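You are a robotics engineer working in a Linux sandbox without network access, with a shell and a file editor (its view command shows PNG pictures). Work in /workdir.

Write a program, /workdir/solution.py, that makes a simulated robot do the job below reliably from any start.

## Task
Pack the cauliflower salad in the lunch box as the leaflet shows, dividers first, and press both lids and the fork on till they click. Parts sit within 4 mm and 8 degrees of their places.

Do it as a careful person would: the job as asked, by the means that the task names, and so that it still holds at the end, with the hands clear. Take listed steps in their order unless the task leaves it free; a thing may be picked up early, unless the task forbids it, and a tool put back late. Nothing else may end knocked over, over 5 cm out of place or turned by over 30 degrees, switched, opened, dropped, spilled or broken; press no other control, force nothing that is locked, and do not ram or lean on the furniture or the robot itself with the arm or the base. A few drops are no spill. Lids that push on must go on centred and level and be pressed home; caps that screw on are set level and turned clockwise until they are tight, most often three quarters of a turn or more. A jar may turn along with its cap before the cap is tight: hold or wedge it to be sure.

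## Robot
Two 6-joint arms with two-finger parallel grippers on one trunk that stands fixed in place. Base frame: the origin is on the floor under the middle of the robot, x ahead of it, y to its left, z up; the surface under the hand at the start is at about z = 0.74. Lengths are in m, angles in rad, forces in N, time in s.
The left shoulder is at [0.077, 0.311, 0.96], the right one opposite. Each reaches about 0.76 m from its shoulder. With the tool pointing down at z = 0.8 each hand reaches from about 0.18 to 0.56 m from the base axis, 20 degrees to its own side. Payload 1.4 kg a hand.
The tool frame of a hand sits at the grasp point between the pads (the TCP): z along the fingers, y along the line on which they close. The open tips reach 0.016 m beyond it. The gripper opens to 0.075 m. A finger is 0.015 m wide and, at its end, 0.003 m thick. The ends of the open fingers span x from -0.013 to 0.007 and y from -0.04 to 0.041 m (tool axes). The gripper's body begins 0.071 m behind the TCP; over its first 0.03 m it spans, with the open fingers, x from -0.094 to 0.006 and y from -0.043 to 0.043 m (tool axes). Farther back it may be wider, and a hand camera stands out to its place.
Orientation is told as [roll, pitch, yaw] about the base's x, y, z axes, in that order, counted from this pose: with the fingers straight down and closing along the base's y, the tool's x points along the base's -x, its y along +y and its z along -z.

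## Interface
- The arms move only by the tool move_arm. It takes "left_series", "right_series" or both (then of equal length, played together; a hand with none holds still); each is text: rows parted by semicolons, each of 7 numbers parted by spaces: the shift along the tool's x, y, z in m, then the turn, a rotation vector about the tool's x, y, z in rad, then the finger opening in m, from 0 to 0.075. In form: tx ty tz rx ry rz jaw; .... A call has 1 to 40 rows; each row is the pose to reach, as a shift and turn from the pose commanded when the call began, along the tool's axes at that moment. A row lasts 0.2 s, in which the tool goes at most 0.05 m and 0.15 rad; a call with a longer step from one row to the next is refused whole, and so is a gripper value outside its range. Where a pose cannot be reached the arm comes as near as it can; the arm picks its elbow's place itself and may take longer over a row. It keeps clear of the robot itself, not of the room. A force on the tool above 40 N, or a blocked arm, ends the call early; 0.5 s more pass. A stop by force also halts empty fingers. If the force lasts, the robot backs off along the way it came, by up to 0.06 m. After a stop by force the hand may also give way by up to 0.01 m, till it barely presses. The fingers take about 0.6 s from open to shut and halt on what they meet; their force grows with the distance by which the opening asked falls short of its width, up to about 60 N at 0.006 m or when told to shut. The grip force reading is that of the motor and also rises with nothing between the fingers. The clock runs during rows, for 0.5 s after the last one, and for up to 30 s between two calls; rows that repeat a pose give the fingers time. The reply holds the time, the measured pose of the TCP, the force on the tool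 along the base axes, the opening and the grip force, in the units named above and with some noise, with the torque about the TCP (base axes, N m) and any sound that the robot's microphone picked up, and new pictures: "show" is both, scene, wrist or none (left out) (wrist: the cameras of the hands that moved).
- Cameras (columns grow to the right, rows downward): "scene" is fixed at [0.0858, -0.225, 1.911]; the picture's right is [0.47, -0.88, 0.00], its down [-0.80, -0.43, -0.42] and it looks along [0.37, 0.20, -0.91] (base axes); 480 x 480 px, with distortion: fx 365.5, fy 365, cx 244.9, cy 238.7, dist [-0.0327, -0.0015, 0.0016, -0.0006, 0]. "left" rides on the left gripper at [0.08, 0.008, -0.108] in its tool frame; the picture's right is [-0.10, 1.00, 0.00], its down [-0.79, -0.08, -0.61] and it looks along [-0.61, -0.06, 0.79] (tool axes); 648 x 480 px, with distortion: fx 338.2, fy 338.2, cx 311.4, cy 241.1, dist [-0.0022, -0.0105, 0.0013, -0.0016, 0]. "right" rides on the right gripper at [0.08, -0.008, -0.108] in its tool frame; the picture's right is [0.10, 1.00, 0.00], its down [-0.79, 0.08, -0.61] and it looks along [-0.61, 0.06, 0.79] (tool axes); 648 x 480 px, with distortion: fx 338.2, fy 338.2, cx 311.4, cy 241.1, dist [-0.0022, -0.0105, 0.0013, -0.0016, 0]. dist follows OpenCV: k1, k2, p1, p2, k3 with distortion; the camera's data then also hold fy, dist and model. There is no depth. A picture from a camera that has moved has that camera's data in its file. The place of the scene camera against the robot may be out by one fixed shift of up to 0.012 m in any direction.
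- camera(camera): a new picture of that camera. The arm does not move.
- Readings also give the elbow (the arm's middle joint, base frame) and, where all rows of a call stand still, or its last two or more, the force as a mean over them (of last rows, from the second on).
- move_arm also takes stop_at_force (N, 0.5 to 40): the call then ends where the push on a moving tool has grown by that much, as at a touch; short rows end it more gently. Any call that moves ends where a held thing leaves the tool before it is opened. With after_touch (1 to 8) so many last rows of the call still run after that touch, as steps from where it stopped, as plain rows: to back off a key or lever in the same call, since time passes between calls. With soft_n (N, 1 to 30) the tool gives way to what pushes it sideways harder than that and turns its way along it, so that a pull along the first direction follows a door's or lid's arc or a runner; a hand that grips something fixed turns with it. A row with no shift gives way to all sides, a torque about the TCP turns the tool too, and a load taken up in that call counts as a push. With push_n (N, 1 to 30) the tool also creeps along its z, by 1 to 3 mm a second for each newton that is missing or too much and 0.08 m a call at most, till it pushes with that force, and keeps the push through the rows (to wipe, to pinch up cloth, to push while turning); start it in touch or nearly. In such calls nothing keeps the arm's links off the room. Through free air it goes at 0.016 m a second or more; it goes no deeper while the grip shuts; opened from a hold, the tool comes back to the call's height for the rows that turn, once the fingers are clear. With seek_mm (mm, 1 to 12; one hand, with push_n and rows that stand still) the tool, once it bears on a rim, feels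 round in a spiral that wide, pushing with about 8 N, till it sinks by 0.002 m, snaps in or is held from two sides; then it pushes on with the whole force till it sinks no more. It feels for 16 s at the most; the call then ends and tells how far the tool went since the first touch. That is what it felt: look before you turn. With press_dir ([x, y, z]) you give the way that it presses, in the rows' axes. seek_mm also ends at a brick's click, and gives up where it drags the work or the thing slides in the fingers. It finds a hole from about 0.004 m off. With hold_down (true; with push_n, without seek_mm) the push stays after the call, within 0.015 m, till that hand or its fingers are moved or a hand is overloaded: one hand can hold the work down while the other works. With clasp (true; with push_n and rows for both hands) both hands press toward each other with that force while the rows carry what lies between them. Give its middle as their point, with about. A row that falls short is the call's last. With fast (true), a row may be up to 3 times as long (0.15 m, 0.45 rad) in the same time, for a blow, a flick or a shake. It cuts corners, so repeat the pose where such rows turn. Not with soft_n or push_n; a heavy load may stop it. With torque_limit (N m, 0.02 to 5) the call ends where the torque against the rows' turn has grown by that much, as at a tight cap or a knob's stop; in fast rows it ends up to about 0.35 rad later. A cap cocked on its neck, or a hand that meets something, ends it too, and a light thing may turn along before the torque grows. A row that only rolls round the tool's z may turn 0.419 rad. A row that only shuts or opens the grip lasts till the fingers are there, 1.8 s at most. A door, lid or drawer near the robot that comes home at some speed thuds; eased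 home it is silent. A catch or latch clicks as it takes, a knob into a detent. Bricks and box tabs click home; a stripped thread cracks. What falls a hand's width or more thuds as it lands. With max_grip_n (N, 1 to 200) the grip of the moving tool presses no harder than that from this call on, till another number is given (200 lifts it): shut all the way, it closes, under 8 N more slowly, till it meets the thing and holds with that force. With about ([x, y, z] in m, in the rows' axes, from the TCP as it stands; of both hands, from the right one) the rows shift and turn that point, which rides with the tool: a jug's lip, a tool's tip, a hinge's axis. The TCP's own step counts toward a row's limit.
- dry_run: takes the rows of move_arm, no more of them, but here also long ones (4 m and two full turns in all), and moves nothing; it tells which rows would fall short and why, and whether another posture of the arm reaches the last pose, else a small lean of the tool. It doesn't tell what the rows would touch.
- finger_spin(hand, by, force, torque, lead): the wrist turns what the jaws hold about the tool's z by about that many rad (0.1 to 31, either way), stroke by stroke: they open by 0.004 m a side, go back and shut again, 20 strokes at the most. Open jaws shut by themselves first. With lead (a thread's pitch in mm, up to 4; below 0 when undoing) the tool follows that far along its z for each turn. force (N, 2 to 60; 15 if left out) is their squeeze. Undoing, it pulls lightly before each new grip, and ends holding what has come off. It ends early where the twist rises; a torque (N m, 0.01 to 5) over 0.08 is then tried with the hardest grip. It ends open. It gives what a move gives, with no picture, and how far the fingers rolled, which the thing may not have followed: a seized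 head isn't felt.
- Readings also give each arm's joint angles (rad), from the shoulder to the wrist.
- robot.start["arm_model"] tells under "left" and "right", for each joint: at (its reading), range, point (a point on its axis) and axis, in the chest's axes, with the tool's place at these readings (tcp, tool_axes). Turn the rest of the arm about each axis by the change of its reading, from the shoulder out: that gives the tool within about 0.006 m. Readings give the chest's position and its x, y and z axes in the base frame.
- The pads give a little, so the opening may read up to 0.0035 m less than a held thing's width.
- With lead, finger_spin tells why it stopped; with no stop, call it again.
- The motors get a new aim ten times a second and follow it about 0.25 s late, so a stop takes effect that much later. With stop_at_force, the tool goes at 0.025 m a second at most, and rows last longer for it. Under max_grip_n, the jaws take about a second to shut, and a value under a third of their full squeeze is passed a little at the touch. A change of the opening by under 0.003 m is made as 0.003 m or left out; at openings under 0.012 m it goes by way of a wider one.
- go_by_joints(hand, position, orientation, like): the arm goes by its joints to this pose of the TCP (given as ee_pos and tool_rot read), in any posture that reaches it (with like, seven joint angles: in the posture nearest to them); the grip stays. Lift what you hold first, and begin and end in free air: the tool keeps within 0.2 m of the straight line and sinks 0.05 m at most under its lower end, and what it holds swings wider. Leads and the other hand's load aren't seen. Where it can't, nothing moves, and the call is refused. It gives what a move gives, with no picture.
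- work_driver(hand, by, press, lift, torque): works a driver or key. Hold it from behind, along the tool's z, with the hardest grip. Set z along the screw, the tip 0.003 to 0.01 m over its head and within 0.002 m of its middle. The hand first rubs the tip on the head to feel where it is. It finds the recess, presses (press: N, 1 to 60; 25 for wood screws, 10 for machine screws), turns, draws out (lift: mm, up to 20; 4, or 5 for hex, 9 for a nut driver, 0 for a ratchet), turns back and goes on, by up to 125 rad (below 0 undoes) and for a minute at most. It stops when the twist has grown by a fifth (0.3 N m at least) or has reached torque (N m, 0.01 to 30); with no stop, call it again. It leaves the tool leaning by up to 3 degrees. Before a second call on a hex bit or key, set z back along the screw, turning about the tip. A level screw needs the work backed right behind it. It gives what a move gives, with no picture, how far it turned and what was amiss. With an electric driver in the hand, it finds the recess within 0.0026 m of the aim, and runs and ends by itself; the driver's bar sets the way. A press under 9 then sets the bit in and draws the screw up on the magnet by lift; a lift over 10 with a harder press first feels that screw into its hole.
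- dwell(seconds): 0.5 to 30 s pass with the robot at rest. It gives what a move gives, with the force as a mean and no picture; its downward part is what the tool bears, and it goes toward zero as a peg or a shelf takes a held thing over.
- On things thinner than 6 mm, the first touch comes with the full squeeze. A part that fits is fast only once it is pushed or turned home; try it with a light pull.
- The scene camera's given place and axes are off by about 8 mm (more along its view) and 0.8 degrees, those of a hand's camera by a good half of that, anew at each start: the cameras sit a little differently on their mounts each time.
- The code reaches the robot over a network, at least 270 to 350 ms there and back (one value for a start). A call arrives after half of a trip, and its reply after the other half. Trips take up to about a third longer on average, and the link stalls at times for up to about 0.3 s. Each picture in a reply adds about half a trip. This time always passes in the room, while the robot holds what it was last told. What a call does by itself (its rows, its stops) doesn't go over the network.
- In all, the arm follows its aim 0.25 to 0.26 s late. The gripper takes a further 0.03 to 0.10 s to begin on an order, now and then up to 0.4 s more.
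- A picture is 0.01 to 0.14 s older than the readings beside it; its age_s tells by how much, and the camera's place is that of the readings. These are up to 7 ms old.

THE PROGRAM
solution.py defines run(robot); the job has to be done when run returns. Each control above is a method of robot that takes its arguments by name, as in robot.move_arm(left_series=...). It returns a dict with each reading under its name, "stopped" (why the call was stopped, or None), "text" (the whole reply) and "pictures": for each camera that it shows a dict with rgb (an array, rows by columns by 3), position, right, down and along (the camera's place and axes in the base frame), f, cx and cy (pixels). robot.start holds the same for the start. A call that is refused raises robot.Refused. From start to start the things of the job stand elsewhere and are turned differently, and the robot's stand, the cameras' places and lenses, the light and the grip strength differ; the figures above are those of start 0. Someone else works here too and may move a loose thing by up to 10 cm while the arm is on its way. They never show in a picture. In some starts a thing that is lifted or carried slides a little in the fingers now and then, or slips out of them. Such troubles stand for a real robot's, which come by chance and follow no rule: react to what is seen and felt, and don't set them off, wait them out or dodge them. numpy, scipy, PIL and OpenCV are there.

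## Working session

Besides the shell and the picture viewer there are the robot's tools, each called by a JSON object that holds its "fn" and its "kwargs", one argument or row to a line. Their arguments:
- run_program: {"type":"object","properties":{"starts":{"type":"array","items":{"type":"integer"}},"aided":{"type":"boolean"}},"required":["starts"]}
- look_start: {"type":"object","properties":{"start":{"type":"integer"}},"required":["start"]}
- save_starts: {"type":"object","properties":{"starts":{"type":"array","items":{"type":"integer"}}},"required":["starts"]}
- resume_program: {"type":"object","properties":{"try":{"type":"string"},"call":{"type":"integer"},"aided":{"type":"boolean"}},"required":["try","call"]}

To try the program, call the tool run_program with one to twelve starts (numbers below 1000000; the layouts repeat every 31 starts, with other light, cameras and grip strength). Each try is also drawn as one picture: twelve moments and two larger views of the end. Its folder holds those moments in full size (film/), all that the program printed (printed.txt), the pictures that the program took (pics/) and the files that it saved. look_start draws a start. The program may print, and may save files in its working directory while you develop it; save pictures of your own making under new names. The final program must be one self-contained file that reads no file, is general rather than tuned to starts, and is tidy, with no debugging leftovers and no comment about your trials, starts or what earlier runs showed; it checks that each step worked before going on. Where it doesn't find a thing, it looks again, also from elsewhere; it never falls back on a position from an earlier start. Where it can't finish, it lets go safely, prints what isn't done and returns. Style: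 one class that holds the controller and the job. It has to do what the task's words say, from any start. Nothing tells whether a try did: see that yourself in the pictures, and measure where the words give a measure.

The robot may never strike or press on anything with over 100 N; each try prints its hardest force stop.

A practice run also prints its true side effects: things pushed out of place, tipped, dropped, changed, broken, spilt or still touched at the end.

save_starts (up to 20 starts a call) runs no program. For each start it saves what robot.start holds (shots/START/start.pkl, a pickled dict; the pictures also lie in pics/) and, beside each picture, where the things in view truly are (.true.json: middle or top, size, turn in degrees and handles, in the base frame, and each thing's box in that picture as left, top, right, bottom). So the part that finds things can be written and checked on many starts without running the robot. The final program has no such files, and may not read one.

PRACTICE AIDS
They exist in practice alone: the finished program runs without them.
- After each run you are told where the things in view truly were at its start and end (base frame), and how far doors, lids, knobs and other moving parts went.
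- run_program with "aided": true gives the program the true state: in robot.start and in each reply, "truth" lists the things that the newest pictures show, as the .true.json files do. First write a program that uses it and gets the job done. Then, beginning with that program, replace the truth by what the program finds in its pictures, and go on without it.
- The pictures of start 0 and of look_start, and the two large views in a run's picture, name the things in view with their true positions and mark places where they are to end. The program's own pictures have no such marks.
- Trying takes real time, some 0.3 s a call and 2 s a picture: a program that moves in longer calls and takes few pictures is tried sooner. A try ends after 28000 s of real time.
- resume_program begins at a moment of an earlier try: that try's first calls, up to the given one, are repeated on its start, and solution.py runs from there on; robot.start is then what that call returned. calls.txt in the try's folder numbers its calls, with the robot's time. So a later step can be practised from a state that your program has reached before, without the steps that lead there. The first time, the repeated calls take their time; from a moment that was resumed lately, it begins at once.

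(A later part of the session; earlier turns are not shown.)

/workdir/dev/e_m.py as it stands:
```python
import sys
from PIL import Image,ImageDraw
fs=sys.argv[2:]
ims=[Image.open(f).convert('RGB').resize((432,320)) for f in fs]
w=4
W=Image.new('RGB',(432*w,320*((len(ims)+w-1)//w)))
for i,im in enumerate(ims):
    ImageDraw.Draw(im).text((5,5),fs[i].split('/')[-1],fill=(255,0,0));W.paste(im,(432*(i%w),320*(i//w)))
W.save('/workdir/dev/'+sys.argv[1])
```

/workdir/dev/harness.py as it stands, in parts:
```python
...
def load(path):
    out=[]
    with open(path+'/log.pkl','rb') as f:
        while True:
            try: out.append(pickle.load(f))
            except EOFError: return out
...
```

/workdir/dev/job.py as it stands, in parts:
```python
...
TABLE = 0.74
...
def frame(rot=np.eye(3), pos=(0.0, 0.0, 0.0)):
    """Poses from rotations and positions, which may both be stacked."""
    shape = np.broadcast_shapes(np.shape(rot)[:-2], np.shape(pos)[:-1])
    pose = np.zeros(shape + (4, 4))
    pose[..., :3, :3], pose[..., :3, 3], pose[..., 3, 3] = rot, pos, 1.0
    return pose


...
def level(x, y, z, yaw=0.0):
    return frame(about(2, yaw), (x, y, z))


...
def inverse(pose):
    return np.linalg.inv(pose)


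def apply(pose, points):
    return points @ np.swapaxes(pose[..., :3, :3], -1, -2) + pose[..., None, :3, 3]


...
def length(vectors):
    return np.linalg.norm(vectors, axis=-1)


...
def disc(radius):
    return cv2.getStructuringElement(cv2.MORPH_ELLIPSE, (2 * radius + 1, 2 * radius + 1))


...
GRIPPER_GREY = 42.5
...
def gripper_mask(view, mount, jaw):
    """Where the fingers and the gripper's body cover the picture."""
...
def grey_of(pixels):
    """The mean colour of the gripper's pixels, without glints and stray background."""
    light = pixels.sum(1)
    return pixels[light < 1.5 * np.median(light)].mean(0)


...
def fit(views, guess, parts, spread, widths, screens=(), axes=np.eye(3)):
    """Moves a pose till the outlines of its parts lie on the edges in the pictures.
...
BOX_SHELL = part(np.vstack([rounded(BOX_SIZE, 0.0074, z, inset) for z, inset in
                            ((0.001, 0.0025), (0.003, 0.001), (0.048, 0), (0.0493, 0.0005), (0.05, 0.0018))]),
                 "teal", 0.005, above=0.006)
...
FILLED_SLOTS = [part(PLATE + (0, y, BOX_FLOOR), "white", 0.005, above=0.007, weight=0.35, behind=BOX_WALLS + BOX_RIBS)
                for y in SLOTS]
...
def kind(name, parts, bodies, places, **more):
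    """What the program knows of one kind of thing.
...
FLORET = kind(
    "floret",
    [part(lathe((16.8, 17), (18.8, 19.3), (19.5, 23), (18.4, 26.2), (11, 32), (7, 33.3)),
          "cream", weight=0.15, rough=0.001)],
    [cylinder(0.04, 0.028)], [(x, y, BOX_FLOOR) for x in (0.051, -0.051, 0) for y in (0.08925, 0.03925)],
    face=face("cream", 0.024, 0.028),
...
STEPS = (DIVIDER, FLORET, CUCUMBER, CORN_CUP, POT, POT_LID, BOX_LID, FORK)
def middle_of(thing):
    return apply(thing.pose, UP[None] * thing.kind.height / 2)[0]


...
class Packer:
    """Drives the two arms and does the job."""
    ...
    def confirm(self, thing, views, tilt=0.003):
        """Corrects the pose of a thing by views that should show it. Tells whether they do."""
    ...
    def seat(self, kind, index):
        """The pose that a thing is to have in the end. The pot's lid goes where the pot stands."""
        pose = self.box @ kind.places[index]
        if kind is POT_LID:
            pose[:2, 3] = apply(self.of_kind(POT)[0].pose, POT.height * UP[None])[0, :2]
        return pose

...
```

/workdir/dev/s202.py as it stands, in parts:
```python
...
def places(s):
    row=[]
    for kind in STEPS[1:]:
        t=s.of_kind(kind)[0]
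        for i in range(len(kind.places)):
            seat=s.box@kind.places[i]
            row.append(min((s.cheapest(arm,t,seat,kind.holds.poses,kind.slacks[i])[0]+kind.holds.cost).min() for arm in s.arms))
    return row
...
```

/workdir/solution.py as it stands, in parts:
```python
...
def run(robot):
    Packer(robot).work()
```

View /workdir/dev/a.png

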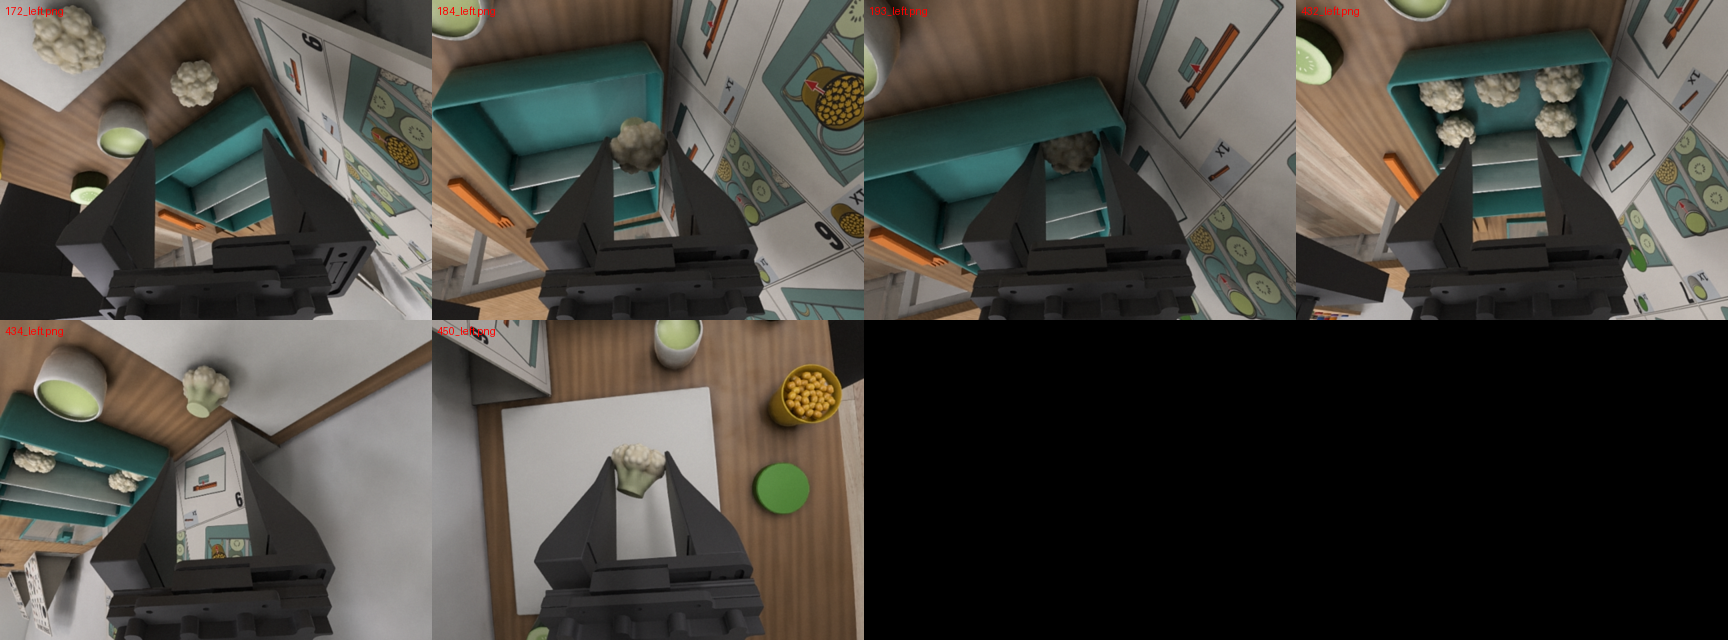

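```bash
cd /workdir/dev; cat > s222.py <<'EOF'
from job import *
import glob,json,sys,os
def view(f):
    p=json.load(open(f[:-4]+'.json'));im=cv2.imread(f)[...,::-1].astype(np.float32)
    v=Record(arm=Record(held=None),pose=frame(Rotation.from_matrix(np.c_[p['right'],p['down'],p['along']]).as_matrix(),p['position']),colours={},image=im,centre=np.array([p['cx'],p['cy']]),focal=np.array([p['f'],p['fy']]),dist=np.array(p['dist']))
    s=1 if 'left' in f else -1
    mount=frame(Rotation.from_matrix(np.c_[[-.1*s,1,0],[-.79,-.08*s,-.61],[-.61,-.06*s,.79]]).as_matrix(),[.08,.008*s,-.108])
    g=gripper_mask(v,mount,.06);v.gripper=np.float32(cv2.dilate(g,disc(12)));gain=GRIPPER_GREY/grey_of(im[cv2.erode(g,disc(20))>0]);v.ceiling=255*gain.min();v.image=np.float32(np.minimum(im*gain,v.ceiling));return v
for n,box in ((508,(.508,.07,0)),(509,(.401,-.021,1.6)),(518,(.511,-.103,-2))):
    F=sorted(glob.glob('/workdir/runs/076_start%d/pics/*.png'%n));N=[int(os.path.basename(f).split('_')[0]) for f in F]
    i=max(i for i in range(len(N)-5) if N[i+5]-N[i]<=11 and N[i+5]<N[-1]-30)
    s=Packer.__new__(Packer);s.room=[];s.things=[];B=s.box=level(*box[:2],TABLE,np.radians(box[2]))
    s.things=[Record(kind=k,pose=B@P,place=j,fast=True) for k in STEPS[:6] for j,P in enumerate(k.places)];V=[]
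    for f in F[i:i+6]:
        v=view(f);p=B
        for sp,w in(([.02]*3+[.07]*3,(60,40,25,12,6)),([.002]*3+[.01]*3,(8,4,3))):
            r=fit([v],p,[BOX_SHELL]+FILLED_SLOTS*(w[0]<10),sp,w);p=r.pose
        v.pose=B@inverse(p)@v.pose;V.append(v);v.sh=r.share
    print(n,N[i:i+6],np.round([v.sh for v in V],2))
    for t in s.things:
        if t.kind.free:
            vs=[v for v in (V[:3] if t.kind is FLORET else V[3:]) if v.sh>.6];s.confirm(t,vs,.03)
            d=apply(inverse(s.seat(t.kind,t.place)),middle_of(t)[None])[0,:2]*1e3
            if length(d)>2: print('  ',t.kind.name,t.kind.places[t.place][:2,3],d.round(1),round(float(length(d)),1),round(float(s.last_confirm.score),2))
EOF
OMP_NUM_THREADS=1 python s222.py; python e_m.py a.png $(for n in 197 206 208 465 467 469; do echo ../runs/076_start513/pics/${n}_left.png; done); sed -n '170,200p' ../runs/076_start513/calls.txt | tr '\n' ';'; echo; sed -n '420,455p' ../runs/076_start513/calls.txt | tr '\n' ';'
```

```text
508 [787, 789, 791, 793, 795, 798] [0.75 0.86 0.76 0.71 0.88 0.  ]
   floret [0.051   0.03925] [-0.5 -2.2] 2.2 0.9
   floret [-0.051    0.08925] [0.9 2.5] 2.7 0.94
   floret [0.      0.08925] [-1.8 -1. ] 2.0 0.98
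509 [613, 615, 618, 620, 622, 624] [0.86 0.91 0.92 0.78 0.51 0.  ]
   cucumber chunk [-0.051  -0.0172] [ 2.  -0.4] 2.1 0.84
518 [858, 860, 862, 864, 866, 868] [0.81 0.87 0.92 0.97 0.89 0.  ]
   floret [-0.051    0.03925] [-2.5 -0.3] 2.5 0.89
   floret [0.      0.08925] [-2.2 -1.3] 2.6 0.97
170 467.1 s move_arm;171 467.4 s camera;172 471.5 s move_arm;173 471.8 s camera;174 473.7 s move_arm;175 475.7 s move_arm;176 478.5 s move_arm;177 480.4 s move_arm;178 482.0 s move_arm;179 483.6 s move_arm;180 485.4 s move_arm;181 487.3 s move_arm;182 489.7 s move_arm;183 492.9 s move_arm;184 493.9 s go_by_joints;185 495.2 s dwell;186 499.3 s move_arm;187 499.6 s camera;188 503.9 s move_arm;189 504.2 s camera;190 509.0 s move_arm;191 509.4 s camera;192 520.3 s move_arm;193 520.7 s camera;194 524.1 s move_arm;195 524.4 s camera;196 527.8 s move_arm;197 528.1 s camera;198 531.4 s move_arm;199 531.7 s camera;200 535.2 s move_arm;
420 1074.8 s move_arm;421 1075.1 s camera;422 1079.4 s move_arm;423 1079.7 s camera;424 1084.6 s move_arm;425 1084.8 s camera;426 1098.8 s move_arm;427 1099.1 s camera;428 1100.8 s move_arm;429 1102.6 s move_arm;430 1105.5 s move_arm;431 1107.3 s move_arm;432 1108.9 s move_arm;433 1110.3 s move_arm;434 1112.0 s move_arm;435 1113.8 s move_arm;436 1115.6 s move_arm;437 1117.2 s move_arm;438 1119.5 s move_arm;439 1122.7 s move_arm;440 1126.9 s move_arm;441 1127.9 s go_by_joints;442 1129.2 s dwell;443 1131.3 s move_arm;444 1131.6 s camera;445 1135.8 s move_arm;446 1136.1 s camera;447 1140.9 s move_arm;448 1141.2 s camera;449 1150.0 s move_arm;450 1150.3 s camera;451 1153.7 s move_arm;452 1154.0 s camera;453 1157.6 s move_arm;454 1157.9 s camera;455 1161.1 s move_arm;
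```

View /workdir/dev/a.png

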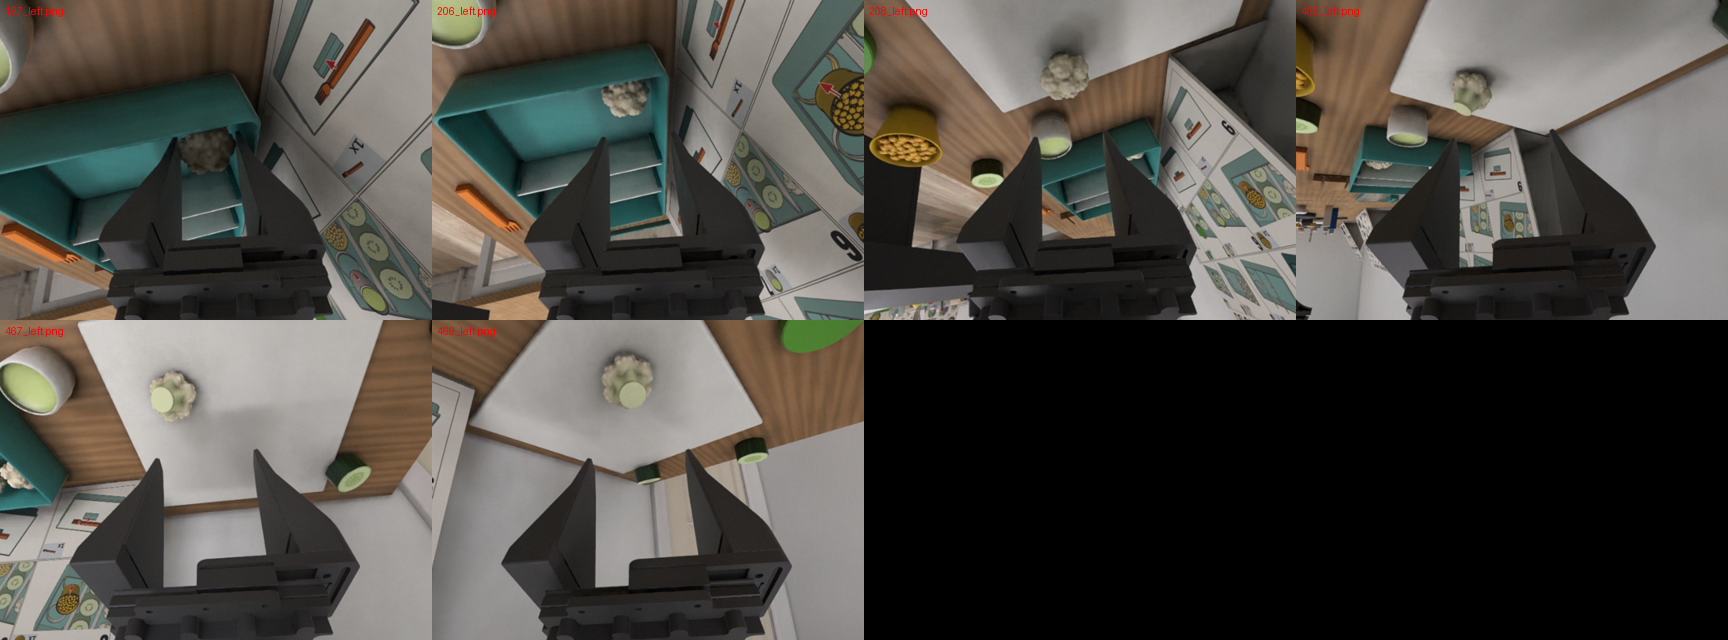

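```bash
cd /workdir/dev; python - <<'EOF'
import glob,subprocess
d='/workdir/runs/076_start513/'
C=[int(l.split()[0]) for l in open(d+'calls.txt') if l.strip().endswith('camera')]
F=[f for f in sorted(glob.glob(d+'pics/*.png'),key=lambda f:int(f.split('/')[-1].split('_')[0]))][-len(C):]
m=dict(zip(C,F));sel=[m[c] for c in(171,173,187,189,425,427,444,446)];print(len(C),[s[-14:] for s in sel])
subprocess.run(['python','e_m.py','a.png',*sel])
EOF
cmp ../solution.py final_v5.py && cmp ../solution.py ../runs/076_start513/solution.py && echo "solution.py is the tested version"
```

```text
197 ['s/206_left.png', 's/208_left.png', 's/223_left.png', 's/225_left.png', 's/475_left.png', 's/477_left.png', 's/495_left.png', 's/497_left.png']
solution.py is the tested version
```

View /workdir/dev/a.png

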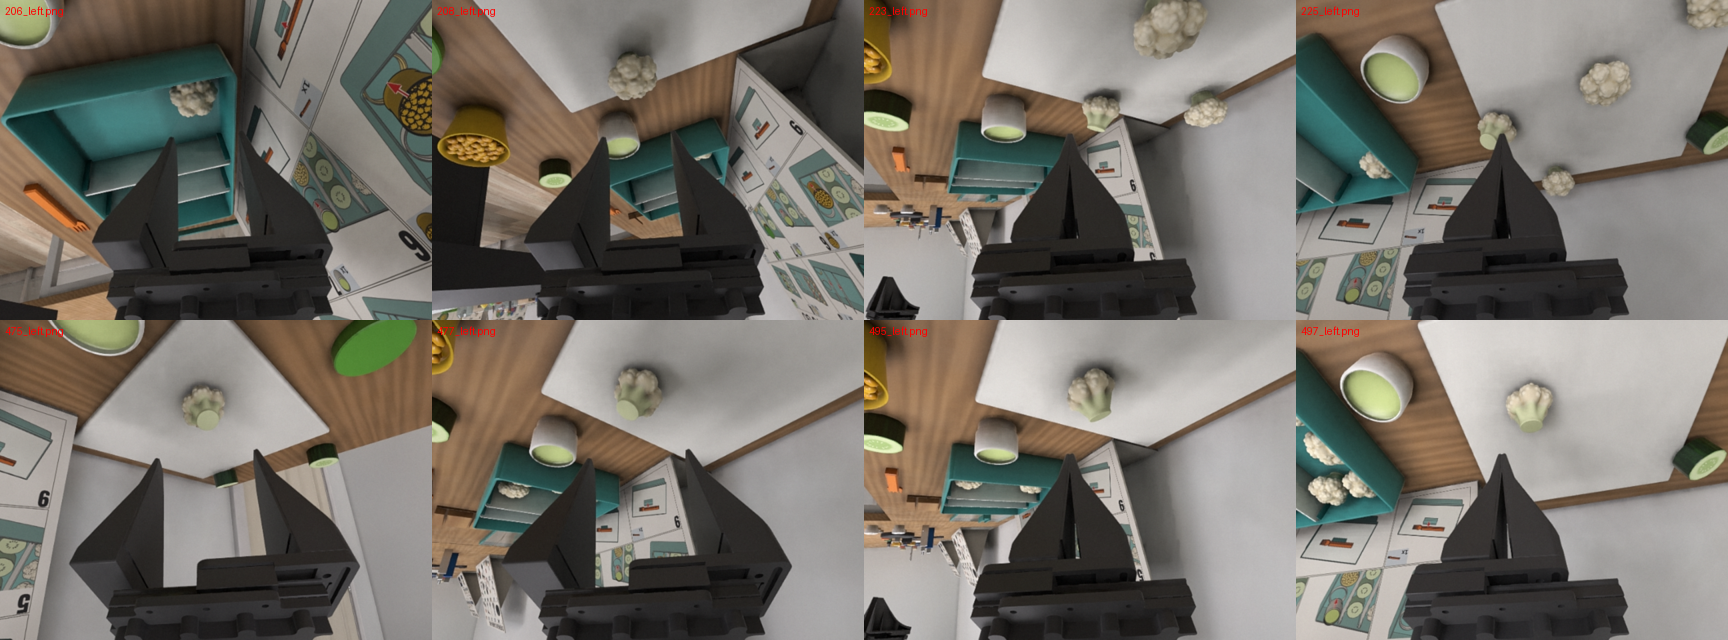

